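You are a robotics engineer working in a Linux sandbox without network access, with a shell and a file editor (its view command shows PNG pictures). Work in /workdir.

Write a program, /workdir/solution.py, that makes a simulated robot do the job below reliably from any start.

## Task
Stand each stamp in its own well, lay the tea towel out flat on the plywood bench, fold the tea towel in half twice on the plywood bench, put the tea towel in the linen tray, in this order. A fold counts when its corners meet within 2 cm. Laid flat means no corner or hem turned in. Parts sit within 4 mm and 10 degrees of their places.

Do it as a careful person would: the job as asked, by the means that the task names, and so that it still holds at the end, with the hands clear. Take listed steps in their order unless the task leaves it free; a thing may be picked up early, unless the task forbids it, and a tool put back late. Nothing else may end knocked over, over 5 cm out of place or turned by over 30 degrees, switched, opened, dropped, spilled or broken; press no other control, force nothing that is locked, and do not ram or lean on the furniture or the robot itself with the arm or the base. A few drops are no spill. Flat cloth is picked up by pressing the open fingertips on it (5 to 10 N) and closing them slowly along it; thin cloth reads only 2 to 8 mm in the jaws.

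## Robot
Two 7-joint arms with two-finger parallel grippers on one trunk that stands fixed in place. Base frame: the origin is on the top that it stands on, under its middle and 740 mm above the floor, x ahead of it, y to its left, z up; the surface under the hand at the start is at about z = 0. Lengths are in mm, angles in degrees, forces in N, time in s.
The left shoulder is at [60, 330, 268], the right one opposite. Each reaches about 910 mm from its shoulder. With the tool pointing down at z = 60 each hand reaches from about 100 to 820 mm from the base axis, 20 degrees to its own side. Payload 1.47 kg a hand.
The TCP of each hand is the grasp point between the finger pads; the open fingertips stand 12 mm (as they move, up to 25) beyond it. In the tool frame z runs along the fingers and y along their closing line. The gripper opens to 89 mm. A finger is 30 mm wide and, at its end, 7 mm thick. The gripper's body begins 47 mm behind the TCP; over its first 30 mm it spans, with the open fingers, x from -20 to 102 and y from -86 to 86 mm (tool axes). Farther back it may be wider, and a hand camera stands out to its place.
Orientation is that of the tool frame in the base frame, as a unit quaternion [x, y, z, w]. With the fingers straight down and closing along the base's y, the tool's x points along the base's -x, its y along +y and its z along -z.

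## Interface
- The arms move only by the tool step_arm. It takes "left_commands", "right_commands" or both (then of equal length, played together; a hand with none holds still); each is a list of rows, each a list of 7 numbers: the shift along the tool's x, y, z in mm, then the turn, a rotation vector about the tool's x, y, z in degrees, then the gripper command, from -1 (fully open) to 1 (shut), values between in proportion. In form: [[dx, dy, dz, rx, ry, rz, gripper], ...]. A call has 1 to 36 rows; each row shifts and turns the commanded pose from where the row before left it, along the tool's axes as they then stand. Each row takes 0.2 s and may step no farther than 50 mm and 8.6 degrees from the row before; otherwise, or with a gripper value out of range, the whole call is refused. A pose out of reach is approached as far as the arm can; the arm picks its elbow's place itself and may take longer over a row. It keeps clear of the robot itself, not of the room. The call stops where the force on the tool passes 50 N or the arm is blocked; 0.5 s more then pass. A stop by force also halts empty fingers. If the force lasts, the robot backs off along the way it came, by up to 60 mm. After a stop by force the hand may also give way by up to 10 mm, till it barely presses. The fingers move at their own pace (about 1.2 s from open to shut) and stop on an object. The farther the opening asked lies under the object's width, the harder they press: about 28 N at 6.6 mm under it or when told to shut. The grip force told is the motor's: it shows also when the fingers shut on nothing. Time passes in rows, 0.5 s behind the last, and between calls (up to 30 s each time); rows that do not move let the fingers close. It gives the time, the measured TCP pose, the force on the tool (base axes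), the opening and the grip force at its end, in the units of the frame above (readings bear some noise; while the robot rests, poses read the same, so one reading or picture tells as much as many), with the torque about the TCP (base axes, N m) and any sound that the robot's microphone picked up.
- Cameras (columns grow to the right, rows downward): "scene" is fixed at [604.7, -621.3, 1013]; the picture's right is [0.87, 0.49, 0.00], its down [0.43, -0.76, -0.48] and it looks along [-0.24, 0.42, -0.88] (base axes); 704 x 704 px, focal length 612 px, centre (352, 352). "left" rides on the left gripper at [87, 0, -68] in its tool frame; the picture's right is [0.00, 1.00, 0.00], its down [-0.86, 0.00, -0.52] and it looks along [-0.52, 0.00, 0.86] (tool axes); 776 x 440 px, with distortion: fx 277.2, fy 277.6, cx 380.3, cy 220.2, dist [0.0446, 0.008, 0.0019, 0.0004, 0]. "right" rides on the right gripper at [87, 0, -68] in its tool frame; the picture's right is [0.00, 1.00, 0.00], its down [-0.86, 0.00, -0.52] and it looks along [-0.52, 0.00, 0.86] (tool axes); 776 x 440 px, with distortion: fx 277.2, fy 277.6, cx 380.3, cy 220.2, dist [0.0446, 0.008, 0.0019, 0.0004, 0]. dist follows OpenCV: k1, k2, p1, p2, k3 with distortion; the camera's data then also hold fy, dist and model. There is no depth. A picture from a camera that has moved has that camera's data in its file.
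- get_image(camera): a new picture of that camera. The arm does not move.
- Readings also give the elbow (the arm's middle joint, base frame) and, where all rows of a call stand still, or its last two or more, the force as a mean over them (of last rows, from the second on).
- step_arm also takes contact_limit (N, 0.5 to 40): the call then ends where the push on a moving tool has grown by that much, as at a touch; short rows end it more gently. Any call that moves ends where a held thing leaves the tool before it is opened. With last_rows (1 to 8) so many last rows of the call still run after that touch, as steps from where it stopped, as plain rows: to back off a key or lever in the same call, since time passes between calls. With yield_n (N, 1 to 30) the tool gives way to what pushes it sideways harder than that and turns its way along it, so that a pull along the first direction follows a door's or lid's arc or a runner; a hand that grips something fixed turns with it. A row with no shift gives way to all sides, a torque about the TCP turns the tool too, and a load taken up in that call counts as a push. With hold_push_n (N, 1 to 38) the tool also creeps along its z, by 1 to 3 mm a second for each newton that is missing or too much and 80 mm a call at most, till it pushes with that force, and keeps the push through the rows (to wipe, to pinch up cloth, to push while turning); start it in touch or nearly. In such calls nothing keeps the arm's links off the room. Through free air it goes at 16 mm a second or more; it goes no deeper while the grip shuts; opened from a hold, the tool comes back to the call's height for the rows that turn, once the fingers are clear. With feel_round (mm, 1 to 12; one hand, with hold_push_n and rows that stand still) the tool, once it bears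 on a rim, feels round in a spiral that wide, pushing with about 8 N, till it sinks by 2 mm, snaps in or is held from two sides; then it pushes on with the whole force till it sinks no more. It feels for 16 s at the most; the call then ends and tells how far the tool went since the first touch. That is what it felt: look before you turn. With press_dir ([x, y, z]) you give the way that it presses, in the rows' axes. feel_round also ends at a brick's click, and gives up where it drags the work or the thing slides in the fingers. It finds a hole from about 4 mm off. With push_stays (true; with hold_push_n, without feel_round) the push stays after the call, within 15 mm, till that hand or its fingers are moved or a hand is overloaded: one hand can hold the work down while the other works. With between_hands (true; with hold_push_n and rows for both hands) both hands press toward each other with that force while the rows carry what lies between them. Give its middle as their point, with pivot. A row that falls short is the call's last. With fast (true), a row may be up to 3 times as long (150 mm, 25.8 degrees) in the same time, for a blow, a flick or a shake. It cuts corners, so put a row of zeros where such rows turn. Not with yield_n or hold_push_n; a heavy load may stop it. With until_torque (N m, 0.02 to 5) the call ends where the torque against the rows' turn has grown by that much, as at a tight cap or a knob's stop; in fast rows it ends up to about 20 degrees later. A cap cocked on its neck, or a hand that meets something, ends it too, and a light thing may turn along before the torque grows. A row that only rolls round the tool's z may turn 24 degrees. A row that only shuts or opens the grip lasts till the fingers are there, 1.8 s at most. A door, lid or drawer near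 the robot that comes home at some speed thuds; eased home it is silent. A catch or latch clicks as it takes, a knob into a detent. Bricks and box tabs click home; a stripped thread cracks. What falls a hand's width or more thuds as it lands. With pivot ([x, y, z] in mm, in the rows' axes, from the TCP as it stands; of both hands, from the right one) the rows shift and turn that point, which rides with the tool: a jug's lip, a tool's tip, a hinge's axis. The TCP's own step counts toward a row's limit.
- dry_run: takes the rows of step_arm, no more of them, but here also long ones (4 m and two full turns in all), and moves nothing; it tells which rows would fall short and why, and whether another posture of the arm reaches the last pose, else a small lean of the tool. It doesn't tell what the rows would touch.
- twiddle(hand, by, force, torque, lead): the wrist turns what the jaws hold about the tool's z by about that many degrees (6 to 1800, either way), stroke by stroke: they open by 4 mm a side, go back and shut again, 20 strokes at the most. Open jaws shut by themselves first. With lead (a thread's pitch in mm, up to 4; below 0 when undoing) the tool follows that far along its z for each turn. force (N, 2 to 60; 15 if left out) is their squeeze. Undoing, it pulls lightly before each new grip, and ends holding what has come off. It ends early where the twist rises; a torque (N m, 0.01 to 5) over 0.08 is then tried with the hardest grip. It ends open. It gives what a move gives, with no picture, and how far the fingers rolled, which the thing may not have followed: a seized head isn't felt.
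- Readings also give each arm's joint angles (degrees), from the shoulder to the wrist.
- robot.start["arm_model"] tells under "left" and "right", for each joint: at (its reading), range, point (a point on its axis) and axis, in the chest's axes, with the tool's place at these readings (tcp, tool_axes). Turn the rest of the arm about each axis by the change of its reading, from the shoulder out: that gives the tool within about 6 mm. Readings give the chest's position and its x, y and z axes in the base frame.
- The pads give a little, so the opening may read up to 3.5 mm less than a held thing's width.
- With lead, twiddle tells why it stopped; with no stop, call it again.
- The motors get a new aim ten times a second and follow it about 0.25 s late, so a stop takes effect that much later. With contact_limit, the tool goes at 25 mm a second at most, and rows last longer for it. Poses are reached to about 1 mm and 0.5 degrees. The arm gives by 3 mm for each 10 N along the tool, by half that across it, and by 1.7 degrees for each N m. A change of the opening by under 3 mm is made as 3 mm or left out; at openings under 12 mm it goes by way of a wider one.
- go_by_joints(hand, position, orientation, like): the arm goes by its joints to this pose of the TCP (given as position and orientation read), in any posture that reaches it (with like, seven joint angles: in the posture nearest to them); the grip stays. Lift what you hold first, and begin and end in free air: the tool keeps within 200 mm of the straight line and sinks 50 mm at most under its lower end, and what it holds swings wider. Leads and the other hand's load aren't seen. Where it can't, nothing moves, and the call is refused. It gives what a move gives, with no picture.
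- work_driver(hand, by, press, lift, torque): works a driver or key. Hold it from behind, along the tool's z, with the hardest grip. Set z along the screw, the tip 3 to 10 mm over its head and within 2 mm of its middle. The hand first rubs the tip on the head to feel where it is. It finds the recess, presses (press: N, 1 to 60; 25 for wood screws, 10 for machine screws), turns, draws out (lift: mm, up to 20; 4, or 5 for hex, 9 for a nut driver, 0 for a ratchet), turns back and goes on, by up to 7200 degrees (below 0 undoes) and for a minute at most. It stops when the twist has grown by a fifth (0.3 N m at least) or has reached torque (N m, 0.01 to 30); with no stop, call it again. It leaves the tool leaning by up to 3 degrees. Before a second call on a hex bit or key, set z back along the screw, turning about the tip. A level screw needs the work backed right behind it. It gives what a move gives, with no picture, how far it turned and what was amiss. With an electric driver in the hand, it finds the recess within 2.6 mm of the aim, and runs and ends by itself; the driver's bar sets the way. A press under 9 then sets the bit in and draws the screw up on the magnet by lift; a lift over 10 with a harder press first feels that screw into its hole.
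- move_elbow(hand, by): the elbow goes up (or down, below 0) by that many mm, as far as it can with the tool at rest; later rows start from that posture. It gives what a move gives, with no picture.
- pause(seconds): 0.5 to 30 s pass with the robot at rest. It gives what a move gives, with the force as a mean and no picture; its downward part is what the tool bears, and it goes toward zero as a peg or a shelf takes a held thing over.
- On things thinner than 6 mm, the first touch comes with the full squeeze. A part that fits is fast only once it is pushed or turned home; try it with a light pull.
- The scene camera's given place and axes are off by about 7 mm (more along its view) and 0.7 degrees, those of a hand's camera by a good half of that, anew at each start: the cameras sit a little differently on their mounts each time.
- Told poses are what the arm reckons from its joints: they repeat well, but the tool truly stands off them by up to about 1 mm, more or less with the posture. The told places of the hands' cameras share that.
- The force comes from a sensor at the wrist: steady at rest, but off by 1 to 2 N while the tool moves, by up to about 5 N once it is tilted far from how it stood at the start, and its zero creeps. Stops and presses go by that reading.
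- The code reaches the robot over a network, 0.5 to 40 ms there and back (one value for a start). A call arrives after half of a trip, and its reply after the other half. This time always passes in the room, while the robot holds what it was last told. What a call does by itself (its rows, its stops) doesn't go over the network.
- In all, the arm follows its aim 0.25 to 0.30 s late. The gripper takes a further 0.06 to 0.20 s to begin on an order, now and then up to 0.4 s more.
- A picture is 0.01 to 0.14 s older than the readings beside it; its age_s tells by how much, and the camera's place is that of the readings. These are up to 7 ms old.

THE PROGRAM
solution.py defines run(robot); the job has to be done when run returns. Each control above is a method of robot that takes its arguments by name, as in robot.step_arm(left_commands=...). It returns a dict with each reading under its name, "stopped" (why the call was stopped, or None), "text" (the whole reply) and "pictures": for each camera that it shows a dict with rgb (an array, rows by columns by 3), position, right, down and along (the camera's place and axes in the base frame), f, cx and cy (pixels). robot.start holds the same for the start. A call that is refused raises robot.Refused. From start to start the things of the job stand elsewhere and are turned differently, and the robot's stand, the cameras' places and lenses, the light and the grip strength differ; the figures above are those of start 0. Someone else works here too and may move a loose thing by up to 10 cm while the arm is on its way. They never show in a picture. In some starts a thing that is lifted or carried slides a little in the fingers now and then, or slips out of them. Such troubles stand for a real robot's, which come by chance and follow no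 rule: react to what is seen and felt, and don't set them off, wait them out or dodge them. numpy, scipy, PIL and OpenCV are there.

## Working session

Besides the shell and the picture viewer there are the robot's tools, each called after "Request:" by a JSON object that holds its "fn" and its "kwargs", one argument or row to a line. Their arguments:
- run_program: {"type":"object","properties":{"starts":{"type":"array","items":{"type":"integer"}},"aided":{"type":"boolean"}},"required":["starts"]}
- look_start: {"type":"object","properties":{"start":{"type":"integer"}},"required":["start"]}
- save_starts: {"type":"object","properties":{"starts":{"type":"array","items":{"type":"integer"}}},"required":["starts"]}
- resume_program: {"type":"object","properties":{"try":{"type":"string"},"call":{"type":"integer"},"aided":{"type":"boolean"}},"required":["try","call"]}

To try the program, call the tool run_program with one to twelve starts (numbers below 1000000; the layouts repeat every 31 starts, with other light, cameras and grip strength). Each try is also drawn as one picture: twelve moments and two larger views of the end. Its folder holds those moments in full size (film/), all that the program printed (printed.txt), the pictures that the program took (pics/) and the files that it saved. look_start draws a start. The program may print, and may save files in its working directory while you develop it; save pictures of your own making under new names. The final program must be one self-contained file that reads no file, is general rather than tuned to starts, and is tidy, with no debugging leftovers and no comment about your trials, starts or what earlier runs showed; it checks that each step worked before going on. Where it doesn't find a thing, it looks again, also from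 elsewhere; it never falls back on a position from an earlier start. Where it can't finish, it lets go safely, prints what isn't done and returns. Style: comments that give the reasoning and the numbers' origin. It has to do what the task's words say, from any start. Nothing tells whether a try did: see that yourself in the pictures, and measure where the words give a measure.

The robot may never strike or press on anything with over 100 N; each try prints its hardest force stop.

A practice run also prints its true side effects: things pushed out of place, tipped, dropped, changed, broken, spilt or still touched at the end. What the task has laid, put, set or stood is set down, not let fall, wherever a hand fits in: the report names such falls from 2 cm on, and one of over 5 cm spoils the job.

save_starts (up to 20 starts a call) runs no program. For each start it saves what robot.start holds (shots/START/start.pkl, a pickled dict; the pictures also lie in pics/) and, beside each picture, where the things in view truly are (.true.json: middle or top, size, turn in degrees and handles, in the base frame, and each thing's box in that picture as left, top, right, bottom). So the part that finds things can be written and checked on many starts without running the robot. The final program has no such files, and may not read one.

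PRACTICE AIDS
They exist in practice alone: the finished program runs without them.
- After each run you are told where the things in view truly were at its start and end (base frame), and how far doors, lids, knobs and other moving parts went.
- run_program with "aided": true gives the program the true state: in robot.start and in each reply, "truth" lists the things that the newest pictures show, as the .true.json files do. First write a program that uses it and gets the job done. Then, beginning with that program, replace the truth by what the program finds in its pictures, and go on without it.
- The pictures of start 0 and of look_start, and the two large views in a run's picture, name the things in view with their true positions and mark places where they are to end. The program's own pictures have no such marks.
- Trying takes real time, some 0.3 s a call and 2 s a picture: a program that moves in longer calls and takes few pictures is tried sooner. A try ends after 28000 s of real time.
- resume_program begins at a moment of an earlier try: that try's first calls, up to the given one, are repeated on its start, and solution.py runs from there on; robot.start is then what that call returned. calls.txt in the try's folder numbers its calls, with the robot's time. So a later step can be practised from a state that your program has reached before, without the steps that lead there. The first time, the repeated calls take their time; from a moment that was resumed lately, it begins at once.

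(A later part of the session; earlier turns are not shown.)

```bash
cd /workdir && cat src/80_fold.py
```

```text
# ---------------------------------------------------------------- handling the towel

SIDE = {LEFT: 1, RIGHT: -1}
PARKED = {LEFT: pose([400, 220, 300], -240, WIDE), RIGHT: pose([380, -430, 380], -200, WIDE)}
LAYER = 1.8          # thickness of the cloth
HEM_GAP = 7.0        # air between the outer finger and a hem, for errors of measuring
CORNER_INSET = 17.0  # half a finger's width, and a little more


class Cloth:
    """The hands on cloth: taking it up, leading it and letting it go."""

    def __init__(self, arms):
        self.arms, self.yaws, self.bar = arms, {}, 0.0

    @staticmethod
    def way_up(hand, start):
        """Poses that lead off the cloth, then up and away from the robot, where the elbows have room."""
        x, y, z = changed(start, back=-TIP)[:3]
        return [changed(start, up=30 * (z < 30))] + [
            tip_pose(hand, np.array([max(x, ahead), y, max(z, height)]), start[3], start[6])
            for ahead, height in ((200, 90), (360, 190))]

    def park(self, hands):
        """Out of the way; one after the other where one stands ahead of the other."""
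        ways = {hand: self.way_up(hand, self.arms.pose(hand)) + [PARKED[hand]] for hand in hands
                if np.abs(self.arms.pose(hand) - PARKED[hand]).max() > 10}
        if len(ways) > 1 and self.tips()[0, 1] - self.tips()[1, 1] > 180:
            return self.arms.go(ways)
        for hand in sorted(ways, key=lambda one: -ways[one][0][0]):
            self.arms.go({hand: ways[hand]})

    def press(self, grips):
        """Set the open fingertips on the cloth, and press with 7 N."""
        self.park([hand for hand in SHOULDER if hand not in grips or len(grips) > 1])
        for hand in sorted(grips, key=lambda one: grips[one][0]):
            self.arms.go({hand: self.way_up(hand, grips[hand])[::-1]})
        self.arms.move({hand: [changed(grip, up=2)] for hand, grip in grips.items()}, 6.0, contact_limit=5)
        self.arms.step({hand: [self.arms.pose(hand)] * 3 for hand in grips}, hold_push_n=7)
        self.yaws = {hand: grip[3] for hand, grip in grips.items()}
        self.bar = bearing(grips[LEFT] - grips[RIGHT]) if len(grips) > 1 else 0.0

    def check_hold(self, least):
        snap(self.arms, "pinched", list(self.yaws)[0])  #DBG
        say("w", *[self.arms.width(hand) for hand in self.yaws])  #DBG
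        if min(self.arms.width(hand) for hand in self.yaws) < least:
            raise Trouble("the fingers didn't get hold of the tea towel")

    def take_ridges(self, points, yaws):
        """Gather 45 mm of cloth into a ridge; that works anywhere on the towel."""
        self.press({hand: tip_pose(hand, at_height(points[hand], 0.0), yaws[hand], 45, level=True) for hand in points})
        self.arms.grip({hand: 0.0 for hand in points}, hold_push_n=7)
        self.check_hold(1.0)

    def take_edges(self, points, outward, yaws, layers):
        """Take the cloth by its very edge at these points, so that no flap is left to turn in. The inner
        finger stays where it pins the cloth, and the outer one, leaning down to the bench, sweeps the
        edge up against it."""
        bite, scoop = X["bite"][layers], X["scoop"][layers]
        opening = bite + HEM_GAP
        self.press({hand: tip_pose(hand, at_height(points[hand] + outward * (HEM_GAP - opening / 2), 0.0),
                                   yaws[hand], opening, scoop * outward, level=True) for hand in points})
        openings = [*np.linspace(opening, 0, int(opening / 4) + 1)[1:], 0, 0]
        self.arms.step({hand: [changed(self.arms.pose(hand), opening=left) - [*outward * (opening - left) / 2, 0, 0, 0, 0, 0]
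                               for left in openings] for hand in points}, hold_push_n=7)
        self.check_hold(1.0)
        return bite

    def tips(self):
        return np.array([self.arms.tip(hand)[:2] for hand in (LEFT, RIGHT)])

    def lead(self, stations, step=20.0, **options):
        """Lead two held points through stations: both places, their height and, if wanted, the hands' leans.
        The hands turn with the line between them. If one loses its hold, the other still lays its part down."""
        paths = {LEFT: [], RIGHT: []}
        for places, z, *leans in stations:
            turn = nearest(bearing(places[0] - places[1]) - self.bar, 0)
            self.bar += turn
            for i, hand in enumerate(paths):
                self.yaws[hand] += turn
                paths[hand].append(tip_pose(hand, at_height(places[i], z), self.yaws[hand], 0.0,
                                            leans[0][i] if leans else np.zeros(2)))
        if not options:
            for hand in paths:
                self.arms.raise_elbow(hand)
        ended = self.arms.move(paths, step, **options)
        if ended and not options:
            raise Trouble(ended)

    def let_go(self, outward):
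        """Open a little, brush the edge that was held outward, and draw the fingers off."""
        hands = list(self.yaws)
        snap(self.arms, "laid", hands[0])  #DBG
        self.arms.grip({hand: 26.0 for hand in hands})
        paths = {}
        for hand in hands:
            aside = self.arms.pose(hand) + [*X["sweep"] * outward, 0, 0, 0, 0, 0]
            paths[hand] = [aside, changed(aside, back=40)]
        self.arms.move(paths, 10.0)
        snap(self.arms, "open", hands[0])  #DBG
        self.yaws = {}

    def give_up_hold(self, place):
        """After a mishap: draw what is still held down onto the bench at a place, open, and rise."""
        hands = list(self.yaws)
        tips = np.array([self.arms.tip(hand) for hand in hands])
        if any(self.arms.width(hand) > 1 for hand in hands) and tips[:, 2].max() > 55:
            ends = at_height(tips[:, :2] - tips[:, :2].mean(0) + place, 25.0)
            self.arms.move({hand: [tip_pose(hand, tip + (end - tip) * share + [0, 0, up], self.arms.pose(hand)[3], 0.0)
                                   for share, up in ((0.5, 40), (1, 0))] for hand, tip, end in zip(hands, tips, ends)}, 20.0)
        if hands:
            self.arms.grip({hand: 40.0 for hand in hands})
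            self.arms.move({hand: [changed(self.arms.pose(hand), back=40)] for hand in hands}, 15.0)
        self.yaws = {}


def share_out(pair, end):
    """Which hand takes which of two points, with which yaw, so that they can go on to lie side by side
    round `end`. The cameras face away from each other, unless there is room for one between the hands."""
    span, options = np.linalg.norm(pair[0] - pair[1]), []
    for left, right in (pair, pair[::-1]):
        points, bar = {LEFT: left, RIGHT: right}, bearing(left - right)
        turn = nearest(90 - bar, 0)
        for inward in (None, LEFT, RIGHT) if span > 215 else (None,):
            cost, yaws = abs(turn) / 60 + max(abs(turn) - 125, 0) + 0.2 * bool(inward), {}
            for hand, point in points.items():
                first, last = easy_yaw(hand, point), easy_yaw(hand, end + [0, SIDE[hand] * span / 2])
                yaws[hand] = nearest(bar + 180 * ((hand == LEFT) != (hand == inward)), (first + last - turn) / 2)
                wrist = max(abs(yaws[hand] - first), abs(yaws[hand] + turn - last))
                lean = tip_pose(hand, at_height(point, 0.0), yaws[hand], 0, level=True)[4]
                cost += max(wrist - 155, 0) + wrist / 200 + abs(lean) / 8
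            options.append((cost, points, yaws))
    return min(options, key=lambda option: option[0])[1:]


def pair_at(middle, deg, span):
    return middle + np.outer([0.5, -0.5], span * heading(deg))


class TowelJob:
    """Both hands spread the towel and fold it twice, and the right one puts it in the tray."""

    def __init__(self, arms, boxes):
        self.arms, self.cloth, self.boxes = arms, Cloth(arms), boxes
        self.tray, self.front, self.tugs = None, None, 0
        self.board_side = min((middle + turned(rectangle(*size), yaw))[:, 1].min() for middle, yaw, size in boxes)

    # ---- looking

    def look_down(self, hand, point, yaw, height=480.0):
        """A picture from above a point; at 480 mm it takes in the whole towel."""
        aim = pose([0, 0, height - 90], yaw, WIDE, 16)
        aim[:2] = point - 20 * heading(yaw) - (tool_axes(aim) @ CAMERA)[:2]
        self.arms.go({hand: [aim]})
        return self.arms.look(hand)

    def look(self, point, tag, ahead=390.0, height=480.0):
        """The towel, sought round a point and then to either side of it."""
        self.cloth.park([LEFT, RIGHT])
        seen, y = None, point[1]
        for step in (-150, 300, -150, 0):
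            view = self.look_down(LEFT, np.array([ahead, np.clip(y, -230, 130)]), -270, height)
            tw(tag, mount=self.arms.mount[LEFT], top=point)  #DBG
            try:
                seen = Sighting(view, self.boxes)
            except Trouble:
                y += step
                continue
            self.front = self.front or seen.front_edge(self.boxes[0][0][0] + BOARD_SIZE[0] / 2 + 10)
            if seen.trace(self.front, self.boxes + [self.tray]).whole or abs(seen.box[0][1] - y) < 15:
                break
            y = seen.box[0][1]
        if seen is None:
            raise Trouble("the tea towel wasn't found")
        return seen

    def find_tray(self):
        self.cloth.park([LEFT, RIGHT])
        place = np.array([400.0, -400.0]) if self.tray is None else self.tray[0]
        for shift in ([0, 0], [0, -120], [60, 100]):
            box, score = spot_tray(self.look_down(RIGHT, place + shift, -90), place + shift, 160)
            t = TRUTH.get("linen tray"); note("tray", box, score, t and box[0] - (t.get("top") or t["centre"])[:2]); remember(tag="tray")  #DBG
            if score > 0.6:
                self.tray = box
                return
        raise Trouble("the linen tray wasn't found")

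    def lane(self):
        """The middle of the place for the flat towel: between board and tray, and as far ahead as the
        bench and the arms allow. The hands need room at its right hem."""
        tray_side = (self.tray[0] + turned(rectangle(*TRAY_SIZE), self.tray[1]))[:, 1].max()
        y = min(max(-40, tray_side + TOWEL[1] / 2 + 40), self.board_side - TOWEL[1] / 2 - 10)
        return np.array([min(self.front - 26, 575) - TOWEL[0] / 2, y])

    # ---- spreading

    def turn_over(self, length, span=None):
        """Lift the held end till the towel hangs free, and draw it back onto the bench over the front
        edge. A hem that would curl under catches on that edge and is stripped out flat."""
        lane, tips = self.lane(), self.cloth.tips()
        start, bar, held = tips.mean(0), self.cloth.bar, np.linalg.norm(tips[0] - tips[1])
        edge, turn, top = np.array([self.front, lane[1]]), nearest(90 - bar, 0), length + 10
        self.cloth.lead([(pair_at(start + (edge - [40, 0] - start) * way, bar + turn * turning, held), z) for way, turning, z in
                         ((0, 0, 40), (0.1, 0.3, top * 0.35), (0.3, 0.65, top * 0.7), (0.6, 0.9, top * 0.92), (1, 1, top))], 30.0)
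        if span:  # pleats between the hands are drawn out till the hem is taut
            self.cloth.lead([(pair_at(edge - [40, 0], 90, span), top)], 5.0, contact_limit=3)
            held = np.linalg.norm(np.subtract(*self.cloth.tips())) - 6
        way = length + self.front - lane[0] - TOWEL[0] / 2
        self.cloth.lead([(pair_at(edge - [back, 0], 90, held), z) for back, z in
                         ((-30, top), (-30, top - 5), (-30, top - 75), (80, top - 130), (way - 130, 70), (way - 40, 16), (way, 6))])
        self.cloth.let_go(heading(180))

    def clean_end(self, seen):
        """The two corners of the far end, and the way outward, if both lie flat; else None."""
        column = max((0, 6), key=lambda c: np.mean([*seen.places[seen.known & (abs(CELLS[:, 0] - c) < 2), 0], 0]))
        if max(seen.lack(column, row) for row in (0, 4)) > 12:
            return None
        points, ways = [], []
        for row in (0, 4):
            sheet, signs = seen.patch(column, row), np.sign(SPOTS[5 * column + row])
            u, v = (sheet.point(signs * axis) - sheet.middle for axis in np.eye(2))
            points.append(seen.corner(sheet.point(signs * TOWEL / 2), u, v) - CORNER_INSET * v)
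            ways.append(u)
        outward = turned(unit(points[0] - points[1]), 90)
        outward *= np.sign(outward @ ways[0])
        on_bench = max(point[0] for point in points) < self.front - 8
        taut = np.linalg.norm(points[0] - points[1]) > TOWEL[1] - 2 * CORNER_INSET - 25
        return (points, outward) if on_bench and taut and outward[0] > 0.5 else None

    def open_column(self, seen):
        """The two ends of a column near a short hem that lies open to view; or None."""
        shown, options = seen.shares.reshape(7, 5) > 0.5, []
        for column, inner in ((0, 1), (6, 5), (1, 2), (5, 4)):
            ends = seen.places[[5 * column, 5 * column + 4]]
            if (shown[[column, inner]][:, [0, 4]].all() and np.linalg.norm(ends[0] - ends[1]) > 175
                    and ends[:, 1].max() < self.board_side - 15):
                outward = unit(ends[0] - ends[1])
                options.append((shown[[column, inner]].sum() + ends[:, 0].mean() / 100,
                                [ends[0] + 15 * outward, ends[1] - 15 * outward], 5 * column))
        return max(options, key=lambda option: option[0], default=[None] * 3)[1:]

    def tug(self, seen):
        """Draw a corner toward where it belongs, seen from the smoothest part; that opens the pleats."""
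        sheet = find_sheet(seen.shapes, np.ones(len(CELLS), bool))
        middle, options = seen.places[seen.known].mean(0), []
        for corner in rectangle(*TOWEL):
            cell = np.where(seen.shares > 0.4, np.linalg.norm(SPOTS - corner, axis=1), np.inf).argmin()
            place = seen.places[cell]
            pull = sheet.point(SPOTS[cell]) - place if sheet else 120 * unit(place - middle)
            hidden = (seen.shares[CELLS[:, 1] == CELLS[cell, 1]] < 0.5).sum()
            options.append((min(np.linalg.norm(pull), 140) + 20 * hidden - np.linalg.norm(SPOTS[cell] - corner), place, pull))
        _, place, pull = sorted(options, key=lambda option: -option[0])[self.tugs // 2 % 4]
        self.tugs += 1
        way = unit(pull)
        end = np.clip(place + way * np.clip(np.linalg.norm(pull), 70, 140), [150, -300], [self.front - 40, self.board_side - 25])
        hand = LEFT if place[1] > -200 else RIGHT
        yaw = nearest(bearing(way) + 90, easy_yaw(hand, place), 180)
        self.cloth.take_ridges({hand: place}, {hand: yaw})
        self.arms.go({hand: [tip_pose(hand, at_height(place + (end - place) * share, z), yaw, 0)
                             for share, z in ((0, 30), (0.3, 80), (0.8, 70), (1, 14))]}, 20.0)
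        self.cloth.let_go(np.zeros(2))

    def spread(self):
        """Work on the towel till it lies flat. Returns the sighting that shows it so."""
        point = np.array([400.0, -80.0])
        for _ in range(9):
            seen = self.look(point, "S")
            lane, t = self.lane(), TRUTH.get("tea towel")
            say("flat?", round(seen.flatness(), 1), t and t["lies_open"])  #DBG
            if seen.flatness() < 12 and np.linalg.norm(seen.box[0] - lane) < 40:
                X["flips"] -= 1  #DBG
                if X["flips"] < 0:  #DBG
                    return seen
            end, (pair, cell) = self.clean_end(seen), self.open_column(seen)
            if end:
                points, yaws = share_out(end[0], lane - [TOWEL[0] / 2, 0])
                self.turn_over(TOWEL[0] - self.cloth.take_edges(points, end[1], yaws, 1))
            elif pair:
                self.cloth.take_ridges(*share_out(pair, lane - [150, 0]))
                self.turn_over(TOWEL[0] / 2 + abs(SPOTS[cell, 0]) - 15, 280)
            else:
                self.tug(seen)
                point = seen.box[0]
                continue
            point = lane
        raise Trouble("the tea towel couldn't be laid flat")

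    # ---- folding

    def fold_over(self, targets, layers, leans=np.zeros((2, 2)), aim_anew=None):
        """Carry the held edge over to two places. On a path like a roof, the part in the air hangs
        straight down, and so nothing pulls at the part that lies."""
        starts = self.cloth.tips()
        top = np.linalg.norm(targets - starts, axis=1).mean() / 2
        self.cloth.lead([(starts + (targets - starts) * share, 6 + top * z, leans * share)
                         for share, z in ((0.02, 0.1), (0.2, 0.45), (0.4, 0.85), (0.5, 0.92))], 15.0)
        targets = aim_anew(targets) if aim_anew else targets
        low = 2 * layers * LAYER + 3
        self.cloth.lead([(starts + (targets - starts) * share, low + top * z, leans * min(1, share + 0.2))
                         for share, z in ((0.6, 0.85), (0.8, 0.45), (0.96, 0.1), (1, 0))], 15.0)
        self.cloth.let_go(unit((targets - starts).mean(0)))

    def fold_once(self, seen):
        """The far hem goes onto the near one. Before that it is drawn ahead till the near hem is 265 mm
        from the robot, which gives the hands room for the second fold."""
        far, near = (np.array([seen.box_corner(ahead, left) for left in (1, -1)]) for ahead in (1, -1))
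        inward = np.outer([-1, 1], unit(far[0] - far[1])) * CORNER_INSET
        outward = turned(unit(far[0] - far[1]), -90)
        bar = bearing(far[0] - far[1])
        bite = self.cloth.take_edges(dict(zip(SIDE, far + inward)), outward,
                                     {LEFT: nearest(bar + 180, -90), RIGHT: nearest(bar, -270)}, 1)
        along = unit((far - near).mean(0))
        drag = along * max(265 - near[:, 0].mean(), 0)
        self.cloth.lead([(self.cloth.tips() + drag * share, 8) for share in (0, 1)], 12.0)

        def held_places(corners):
            return pair_at(corners.mean(0) + along * bite, bearing(corners[0] - corners[1]),
                           np.linalg.norm(np.subtract(*self.cloth.tips())))

        def aim_anew(targets):
            view = self.arms.look(LEFT)
            tw("apex", mount=self.arms.mount[LEFT], top=near.mean(0) + drag)  #DBG
            half = Sighting(view, self.boxes).trace(targets[:, 0].mean() + 130, self.boxes + [self.tray])
            corners = np.array([half.corner(corner, -along, side * turned(along, 90))
                                for corner, side in zip(near + drag, (1, -1))])
            note("apex", corners, corners - near - drag)  #DBG
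            return held_places(corners) if np.abs(corners - near - drag).max() < 25 else targets

        self.fold_over(held_places(near + drag), 1, aim_anew=aim_anew)

    def fold_again(self, seen):
        """The right side goes onto the left one. The right hand is the nearer; as it comes under the
        left forearm, it leans out of its way."""
        right, left = (np.array([seen.box_corner(ahead, side) for ahead in (1, -1)]) for side in (-1, 1))
        bar = bearing(right[0] - right[1])
        inward = np.outer([-1, 1], heading(bar)) * CORNER_INSET
        bite = self.cloth.take_edges(dict(zip(SIDE, right + inward)), heading(bar - 90),
                                     {LEFT: nearest(bar + 180, -180), RIGHT: nearest(bar, 0)}, 2)
        across = unit((left - right).mean(0))
        targets = pair_at(left.mean(0) - across * bite, bearing(left[0] - left[1]),
                          np.linalg.norm(np.subtract(*self.cloth.tips())))
        self.fold_over(targets, 2, np.array([[8.0, 0.0], [-6.0, -18.0]]))

    def put_in_tray(self, seen):
        """Take the packet by the middle of a folded edge, and lay it into the tray."""
        middle, yaw, size = seen.box
        way = -90 if X["carry"] == "spine" else 0
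        outward, depth = heading(yaw + way), size[1 if way else 0]
        edge = middle + outward * (seen.reach(middle + outward * (depth / 2 - 20), outward, 20) + depth / 2 - 20)
        hold = nearest(yaw + way - 90, -150)
        bite = self.cloth.take_edges({RIGHT: edge}, outward, {RIGHT: hold}, 4)
        start, ahead, top = self.arms.tip(RIGHT)[:2], heading(self.tray[1] + way), depth - bite + TRAY_RIM + 20
        end, turn = self.tray[0] + ahead * (depth / 2 - bite), self.tray[1] - yaw
        hang = end - ahead * (depth - bite + 35)

        def lead(stations):
            self.arms.go({RIGHT: [tip_pose(RIGHT, at_height(place, z), hold + turn * share, 0) for place, z, share in stations]}, 15.0)

        lead([(start, 30, 0), (start - outward * depth * 0.3, top * 0.6, 0), (start - outward * depth * 0.5, top, 0), (hang, top, 1)])
        snap(self.arms, "hang", "scene")  #DBG
        lead([(hang, top - 25, 1), (hang + ahead * 30, top - 45, 1), (end - ahead * 12, 30, 1), (end, TRAY_FLOOR + 4 * LAYER + 4, 1)])
        self.cloth.let_go(np.zeros(2))

    def run(self):
        self.find_tray()
        stage = 0
        for _ in range(6):
            try:
                if stage == 0:
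                    seen = self.spread()
                    self.fold_once(seen)
                    stage = 1
                if stage == 1:
                    seen = self.look(self.lane(), "F1")
                    say("F1", np.int32(seen.box[2]), gaps())  #DBG
                    self.fold_again(seen)
                    stage = 2
                seen = self.look(self.lane(), "F2")
                say("F2", np.int32(seen.box[2]), gaps())  #DBG
                self.put_in_tray(seen)
                self.cloth.park([LEFT, RIGHT])  #DBG
                self.look_down(RIGHT, self.tray[0], -90); tw("T", top=self.tray[0]); say("T", gaps())  #DBG
                return
            except Trouble as trouble:
                say("TROUBLE", str(trouble)[:90]); snap(self.arms, "trouble", "scene")  #DBG
                self.cloth.give_up_hold(self.lane() - [120, 0])
```

```bash
cd /workdir && cat src/50_arms.py && cat x2/e6.py | sed -n 25,137p
```

```text
# ---------------------------------------------------------------- the arms

LEFT, RIGHT = "left", "right"
SHOULDER = {LEFT: np.array([60.0, 330.0]), RIGHT: np.array([60.0, -330.0])}
SHOULDER_HEIGHT = 268.0
WRIST, WRIST_OFFSET = 247.0, 76.0  # the wrist's bend lies that far behind the TCP and beside the tool's axis
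DOWN = np.diag([-1.0, 1.0, -1.0])  # the tool's axes with the fingers straight down, at yaw 0
WIDE = 89.0                        # the gripper's full opening
TIP = 24.5                         # from the TCP to the ends of nearly shut fingers
CAMERA = np.array([87.0, 0.0, -68.0])  # the hand camera in the tool's axes


class Trouble(Exception):
    """A step didn't go as planned. The caller looks again and tries anew."""


def pose(point, yaw, opening, pitch=0.0, roll=0.0):
    """A hand's pose as seven numbers that can be interpolated. The camera looks along the yaw's
    heading from behind the fingers; a pitch above 0 leans the hand over with the camera on top."""
    return np.array([*point, yaw, pitch, roll, opening], float)


def tool_axes(p):
    return Rotation.from_euler("ZYX", p[3:6], degrees=True).as_matrix() @ DOWN


def pose_of(position, axes, about_yaw, opening):
    yaw, pitch, roll = Rotation.from_matrix(axes @ DOWN).as_euler("ZYX", degrees=True)
    return pose(position, nearest(yaw, about_yaw), opening, pitch, roll)


def changed(p, z=None, opening=None, up=0.0, back=0.0):
    """A pose at another height or opening, raised, or drawn back along the fingers."""
    p = p.copy()
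    p[:3] += np.array([0, 0, up]) - back * tool_axes(p)[:, 2]
    p[2] = p[2] if z is None else z
    p[6] = p[6] if opening is None else opening
    return p


def easy_yaw(hand, point):
    """The yaw at which the wrist is in the middle of its 175 degrees to either side."""
    return bearing(np.asarray(point)[:2] - SHOULDER[hand]) - 180


def tip_pose(hand, tip, yaw, opening, lean=(0.0, 0.0), level=False):
    """The pose with the fingertips at a point. The hand's top leans by `lean` (degrees toward x and y), and
    by as much more as the arm needs: upper arm and forearm make 649 mm, the elbow folds no tighter than
    to 245 mm, and with a high wrist nearer than 300 mm it would stick out behind, at the wall.
    With `level` the hand only leans so that both fingertips stay equally high."""
    away = tip[:2] - SHOULDER[hand]
    toward = heading(yaw) if level else unit(away) if np.linalg.norm(away) > 450 else heading(0)
    for more in sorted(range(-40, 41), key=abs):
        axes = spin(np.cross([0, 0, 1], [*lean + more * toward, 0])) @ tool_axes(pose([0, 0, 0], yaw, 0))
        wrist = tip - (TIP + WRIST) * axes[:, 2] - [*SHOULDER[hand], SHOULDER_HEIGHT]
        out, up = np.hypot(*wrist[:2]), wrist[2]
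        if out > 245 + 55 * ramp(up, 0, 180) and np.hypot(out - WRIST_OFFSET, up) < 635:
            break
    return pose_of(tip - TIP * axes[:, 2] + [0, 0, 15 * abs(axes[2, 0])], axes, yaw, opening)


class Arms:
    """Both arms, moved by poses. step_arm counts from the pose last commanded, and its readings
    scatter by 0.3 mm, so that pose is kept here and only drawn a little toward each reading."""

    def __init__(self, robot):
        self.robot, self.now = robot, robot.start
        self.mount = {hand: np.zeros(6) for hand in SHOULDER}
        self.poses = {hand: self.reading(hand, self.width(hand)) for hand in SHOULDER}

    def width(self, hand):
        return self.now[hand + "_gripper_width"]

    def force(self, hand):
        return np.array(self.now[hand + "_force"], float)

    def pose(self, hand):
        return self.poses[hand].copy()

    def tip(self, hand):
        return changed(self.pose(hand), back=-TIP)[:3]

    def reading(self, hand, opening):
        """The measured pose, with the yaw counted on through full turns as the wrist has it."""
        position = self.now[hand + "_position"]
        wrist = self.now[hand + "_joint angles"][6] * (1 if hand == LEFT else -1)
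        axes = Rotation.from_quat(self.now[hand + "_orientation"]).as_matrix()
        return pose_of(position, axes, easy_yaw(hand, position) + wrist, opening)

    def step(self, paths, **options):
        """One call of step_arm. Returns None on arrival, or else why it ended early."""
        self.now = self.robot.step_arm(
            **{hand + "_commands": self.rows(hand, path) for hand, path in paths.items()}, **options)
        ended, pressing = self.now["stopped"], "hold_push_n" in options
        for hand, path in paths.items():
            off = self.reading(hand, path[-1][6]) - path[-1]
            off[3] = off[3] if abs(off[3]) < 270 else nearest(off[3], 0)
            if not (ended or pressing) and (np.linalg.norm(off[:3]) > 8 or np.abs(off[3:6]).max() > 5):
                ended = "the %s arm fell short" % hand
            self.poses[hand] = path[-1] + off * (1.0 if ended or pressing else 0.25)
        trace(self, paths)  #DBG
        return ended

    def rows(self, hand, poses):
        here = self.pose(hand)
        position, axes, rows = here[:3], tool_axes(here), []
        for p in poses:
            shift = (p[:3] - position) @ axes
            turn = Rotation.from_matrix(axes.T @ tool_axes(p)).as_rotvec(degrees=True)
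            shift *= 49.5 / max(49.5, np.linalg.norm(shift))
            turn *= 8.55 / max(8.55, np.linalg.norm(turn))
            rows.append(np.round([*shift, *turn, np.clip(1 - 2 * p[6] / WIDE, -1, 1)], 4).tolist())
            position, axes = position + axes @ shift, axes @ spin(turn)
        return rows

    def move(self, paths, step=45.0, **options):
        """Take one hand or both through lists of poses, at up to `step` mm a row.
        Returns None on arrival, or else why the move ended early."""
        count = len(next(iter(paths.values())))
        points = np.array([[self.pose(hand), *path] for hand, path in paths.items()])
        poses = []
        for i in range(count):
            change = points[:, i + 1] - points[:, i]
            rows = int(np.ceil(max(1, np.linalg.norm(change[:, :3], axis=1).max() / step,
                                   np.abs(change[:, 3:6]).sum(1).max() / 8.4)))
            poses += [points[:, i] + change * (row + 1) / rows for row in range(rows)]
        for first in range(0, len(poses), 35):
            part = np.array(poses[first:first + 35])
            if not options:
                part = np.concatenate([part, part[-1:]])  # a row of rest lets the late arm catch up
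            ended = self.step({hand: part[:, i] for i, hand in enumerate(paths)}, **options)
            if ended and not self.now["stopped"]:  # an arm that only lagged gets there with a second call
                note("     short", self.now["text"][:200].replace("\n", " "))  #DBG
                here = np.array([self.pose(hand) for hand in paths])
                part = part[np.abs(part - here)[..., :6].sum((1, 2)).argmin():]
                ended = self.step({hand: part[:, i] for i, hand in enumerate(paths)}, **options)
            if ended:
                return ended
        return None

    def raise_elbow(self, hand):
        """As the wrist turns, the elbow drifts sideways, toward the walls. At its highest it is back in line."""
        here = self.pose(hand)
        reach = (here[:3] - WRIST * tool_axes(here)[:, 2])[:2] - SHOULDER[hand]
        aside = turned(self.now[hand + "_elbow"][:2] - SHOULDER[hand], -bearing(reach))[1]
        if abs(aside) > 50:
            before = self.now[hand + "_elbow"]  #DBG
            self.now = self.robot.move_elbow(hand=hand, by=150)
            note("     elbow", hand, int(aside), before, self.now[hand + "_elbow"], self.reading(hand, here[6]) - here, self.now["time"])  #DBG

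    def go(self, paths, step=45.0):
        """A move through free air, which has to arrive."""
        for hand, path in paths.items():
            if np.abs(np.array(path) - self.pose(hand))[:, :4].max() > 90:
                self.raise_elbow(hand)
        stopped = self.move(paths, step)
        if stopped:
            raise Trouble(stopped)

    def grip(self, openings, **options):
        """Move only the fingers; such a row lasts till they are there."""
        self.step({hand: [changed(self.pose(hand), opening=opening)] for hand, opening in openings.items()},
                  **options)

    def travel(self, hand, aim, height):
        """Up to a height that clears everything, across, and down to a pose."""
        here = self.pose(hand)
        self.go({hand: [changed(here, z=max(here[2], height)), changed(aim, z=max(aim[2], height)), aim]})

    def look(self, hand):
        """A picture of the hand's camera, in which the places of its own fingers are known."""
        view = View(self.robot.get_image(camera=hand)["pictures"][hand], self.mount[hand])
        here, half = self.pose(hand), self.width(hand) / 2
        tip = 12 + (TIP - 11.5) * np.sqrt(max(1 - (2 * half / WIDE) ** 2, 0))  # they swing on an arc
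        for side in (-1, 1):
            finger = [[x, side * y, z] for x in (-15, 15) for y, z in
                      ((half, tip), (half + 9, tip), (half, -30), (half + 30, -30))]
            view.cover(here[:3] + finger @ tool_axes(here).T)
        return view
Cloth.take_ridges=e_ridges;Cloth.let_go=e_let_go;Cloth.check_hold=check_hold
def setup(name,**k):
    global CORNER_INSET
    X.update(dict(rel=(26,22,0),pics=1),name=name);X.update(k);CORNER_INSET=X.get('inset',17)
def e_lane(self):
    tray_side=(self.tray[0]+turned(rectangle(*TRAY_SIZE),self.tray[1]))[:,1].max()
    return np.array([min(self.front-30,610)-215,min(max(-25,tray_side+TOWEL[1]/2+40),self.board_side-TOWEL[1]/2-14)])
TowelJob.lane=e_lane
def corners4(seen): return (np.array([seen.box_corner(a,l) for l in (1,-1)]) for a in (1,-1))
def own(): return np.array(TRUTH['tea towel']['own_corners'])
def square(self,seen,pull,f):
    C,A=self.cloth,self.arms;far,near=corners4(seen)
    k=int(np.linalg.norm(far[0]-near[1])>np.linalg.norm(far[1]-near[0]));a,b=far[k],near[1-k];d=unit(a-b);ha,hb=[(LEFT,RIGHT),(RIGHT,LEFT)][k]
    pa,pb=a-55*d,b+65*d
    C.press({ha:tip_pose(ha,at_height(pa,1.0),-270,0),hb:tip_pose(hb,at_height(pb,1.0),-270,0)})
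    n=int(pull/5);p0={h:A.pose(h) for h in (ha,hb)}
    for part in (range(1,n//2+1),range(n//2+1,n+1),[n]*20):
        A.step({ha:[p0[ha]+[*d*1.0*i,0,0,0,0,0] for i in part],hb:[p0[hb]-[*d*4.0*i,0,0,0,0,0] for i in part]},hold_push_n=f)
        note("EXP pull",A.force(ha)[:2]@d,A.force(hb)[:2]@d,A.force(ha)[2])
    picture(A,"scene");tw("pulled");note("EXP pulled",gaps())
    A.move({h:[changed(A.pose(h),up=30)] for h in (ha,hb)},10.0);C.yaws={}
def fold_near(self,seen,w,bite,low,lean):
    C=self.cloth;far,near=corners4(seen)
    bar=bearing(near[0]-near[1]);inward=np.outer([-1,1],heading(bar))*CORNER_INSET
    e_take(C,dict(zip(SIDE,near+inward)),heading(bar+90),{LEFT:nearest(bar,-270),RIGHT:nearest(bar,-270)},w,1.8,X['tail'])
    starts=C.tips();span=np.linalg.norm(starts[0]-starts[1]);along=heading(bar-90)
    def aim():
        c=own();c=c[c[:,2]<28,:2];n=np.array([c[np.linalg.norm(c-p,axis=1).argmin()] for p in far])
        b=bearing(n[0]-n[1]);return pair_at(n.mean(0)-heading(b-90)*bite,b,span)
    def go(T,way):
        top=np.linalg.norm(T-starts,axis=1).mean()/2
        C.lead([(starts+(T-starts)*s,low+top*z,np.array([along*lean*max(0,2*s-1)]*2)) for s,z in way],18.0)
    go(aim(),((0.02,0.1),(0.2,0.45),(0.4,0.85),(0.5,0.94)));both(self.arms,"apex",[LEFT])
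    go(aim(),((0.6,0.87),(0.8,0.5),(0.9,0.29)));both(self.arms,"near",[LEFT,RIGHT])
    T=aim();note("EXP aim",T.tolist());go(T,((0.98,0.1),(1,0)))
    C.let_go(along)
def fold_mid(self,seen,w,how,dz,lean):
    C,A=self.cloth,self.arms;far,near=corners4(seen)
    c=own()[:,:2];c=c[np.argsort(-c[:,1])];true=np.array([c[:2].mean(0),c[2:].mean(0)])
    a,b=true.mean(0),near.mean(0);square_way=heading(bearing(true[0]-true[1])-90);along=unit(0.7*square_way+0.3*unit(a-b))
    depth=(a-b)@along;half=np.linalg.norm(true[0]-true[1])/2;d=bearing(along);b=a-along*depth
    note("EXP mid",far.tolist(),near.tolist(),true.tolist(),b-near.mean(0))
    inset=22+max(abs((c[0]-c[1]+c[2]-c[3])@along)/4,0)*0
    pts={LEFT:a-24*along,RIGHT:b+22*along};tilt=np.array([along,-along])*(6 if how=='edge' else 0)
    yaws={LEFT:nearest(d+180,-180),RIGHT:nearest(d,0) if how=='move' else nearest(d+180,-180)}
    C.press({h:tip_pose(h,at_height(pts[h],0.0),yaws[h],w,tilt[i],level=True) for i,h in enumerate(pts)})
    A.grip({h:0.0 for h in pts},hold_push_n=7);note("EXP grip",X['name'],[A.width(h) for h in pts]);C.check_hold(1.0)
    tips=C.tips();span=np.linalg.norm(tips[0]-tips[1]);hang=half-w/2;top=hang+45
    C.lead([(tips,20,tilt),(tips,hang*.7,tilt),(tips,top,tilt)],16.0);snap(A,"raised",RIGHT)
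    side=(self.tray[0]+turned(rectangle(*TRAY_SIZE),self.tray[1]))[:,1].max()
    if how=='move':
        y=max(side+50,-190);x=np.clip(self.tray[0][0]-(y-self.tray[0][1])*np.tan(np.radians(self.tray[1]))*.8,340,self.front-170);end=np.array([x,y])
        yaw=np.clip(bearing(end-self.tray[0])-90,-18,18);n=heading(yaw+90);run=min(270,self.board_side-40-y)
        C.lead([(pair_at(end+n*run,yaw,span),top),(pair_at(end+n*run,yaw,span),hang+dz+10)],20.0);snap(A,"hang","scene")
        k=(run-120)/150
        C.lead([(pair_at(end+n*back,yaw,span),z) for back,z in ((run-10,hang+dz),(120+80*k,hang+dz-4),(120,hang+dz-24))],14.0);snap(A,"trail",RIGHT)
        C.lead([(pair_at(end+n*back,yaw,span),z) for back,z in ((70,hang-50),(35,36),(15,16),(0,11))],14.0)
        C.let_go(-n)
    else:
        y=min(-30,self.board_side-130);mid=tips.mean(0);out=np.array([self.front+40,y])
        C.lead([(pair_at(mid+(out-mid)*s,d+(90-d)*s,span),top,turned(tilt,(90-d)*s)) for s in (0.25,0.5,0.75,1)],25.0)
        tilt=turned(tilt,90-d);snap(A,"hang","scene");way=hang+30
        C.lead([(pair_at([self.front-back,y],90,span),z,tilt+[-lean*l,0]) for back,z,l in ((-40,hang-dz,0),(20,hang-dz-10,.5),(70,hang-dz-25,1))],14.0);snap(A,"trail","scene")
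        C.lead([(pair_at([self.front-back,y],90,span),z,tilt+[-lean,0]) for back,z in ((way-40,30),(way-10,16),(way+10,11))],14.0)
        C.let_go(heading(180))
def drag_in(self,seen,w,high):
    C,A=self.cloth,self.arms
    middle,yaw,size=seen.box;e=X['f2'][1]=='edge';o=heading(yaw-90-90*e);depth=size[1-e]
    edge=middle+o*(seen.reach(middle+o*(depth/2-20),o,20)+depth/2-20);hold=nearest(bearing(o)-90,-220)
    e_take(C,{RIGHT:edge},o,{RIGHT:hold},w,5.4,-5)
    o1=heading(self.tray[1]-90);arm=100;p0=A.tip(RIGHT)[:2]-arm*o;p1=self.tray[0]+o1*(64-arm);L=np.linalg.norm(p1-p0)
    t=np.linspace(0,1,25)[:,None];m0,m1=o*L*.8,o1*L*1.3
    P=(2*t**3-3*t**2+1)*p0+(t**3-2*t**2+t)*m0+(3*t**2-2*t**3)*p1+(t**3-t**2)*m1
    D=unit((6*t**2-6*t)*(p0-p1)+(3*t**2-4*t+1)*m0+(3*t**2-2*t)*m1);G=P+arm*D
    s=(G-self.tray[0])@o1
    z=np.interp(s,[-215,-150,-75,20,64],[14,high,high,26,14]);z[0]=14
    turn=np.unwrap(np.radians([bearing(o)]+[bearing(d) for d in D]));turn=np.degrees(turn[1:]-turn[0])
    path=[tip_pose(RIGHT,at_height(g,k),hold+d,0) for g,k,d in zip(G,z,turn)]
    i=int(np.argmax(s>-50));A.go({RIGHT:path[:i]},16.0);snap(A,"hang","scene");A.go({RIGHT:path[i:]},16.0)
    C.let_go(np.zeros(2))
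def e_run(self):
    self.find_tray();point=np.array([400.0,-80.0])
    for n in range(7):
        try:
            seen=self.look(point,"S");lane,t=self.lane(),TRUTH.get("tea towel");sh=find_sheet(seen.shapes,np.ones(35,bool))
            note("EXP seen",round(seen.flatness(),1),t and (t["lies_open"],gaps()),sh and (sh.face,round(sh.yaw)),lane,self.front)
            if seen.flatness()<14 or t['lies_open']>.985: break
            setup('clean',inset=25);end,(pair,cell)=self.clean_end(seen),self.open_column(seen)
            if end:
                points,yaws=share_out(end[0],lane-[TOWEL[0]/2,0]);e_take(self.cloth,points,end[1],yaws,38,1.8)
                self.turn_over(TOWEL[0]-20)
            elif pair:
                note("EXP dirty",cell);setup('dirty',rel=(30,0,0))
                self.cloth.take_ridges(*share_out(pair,lane-[150,0]))
                self.turn_over(TOWEL[0]/2+abs(SPOTS[cell,0])-10,280)
            else:
                note("EXP tug");setup('tug',rel=(30,0,0));self.tug(seen);point=seen.box[0];continue
            point=lane
        except Trouble as trouble:
            note("EXP trouble",str(trouble)[:80]);self.cloth.give_up_hold(self.lane()-[120,0])
    if TRUTH['tea towel']['lies_open']<.97: return
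    try:
        if X['sq']:
            say("EXP flat",gaps());square(self,seen,*X['sq']);seen=self.look(self.lane(),"Q");say("EXP squared",gaps())
        w,tail,bite,low,lean,rel=X['f1'];setup('F1',inset=20,rel=rel,pics=2,tail=tail);fold_near(self,seen,w,bite,low,lean)
        seen=self.look(self.lane(),"F1",self.lane()[0]+110,420);say("EXP F1",np.int32(seen.box[2]),gaps()[:2])
        setup('F2',rel=X['f2'][4]);fold_mid(self,seen,*X['f2'][:4]);p=self.cloth.tips().mean(0)+([0,70] if X['f2'][1]=='move' else [70,0])
        seen=self.look(p,"F2",p[0],380);say("EXP F2",np.int32(seen.box[2]),gaps())
        setup('T',rel=(30,0,0));drag_in(self,seen,*X['t'])
        self.cloth.park([RIGHT]);self.look_down(RIGHT,self.tray[0],-90);tw("T",top=self.tray[0]);say("EXP T",gaps())
    except Trouble as trouble:
        say("EXP trouble",str(trouble)[:80]);snap(self.arms,"trouble","scene");self.cloth.give_up_hold(self.lane())
TowelJob.run=e_run
```

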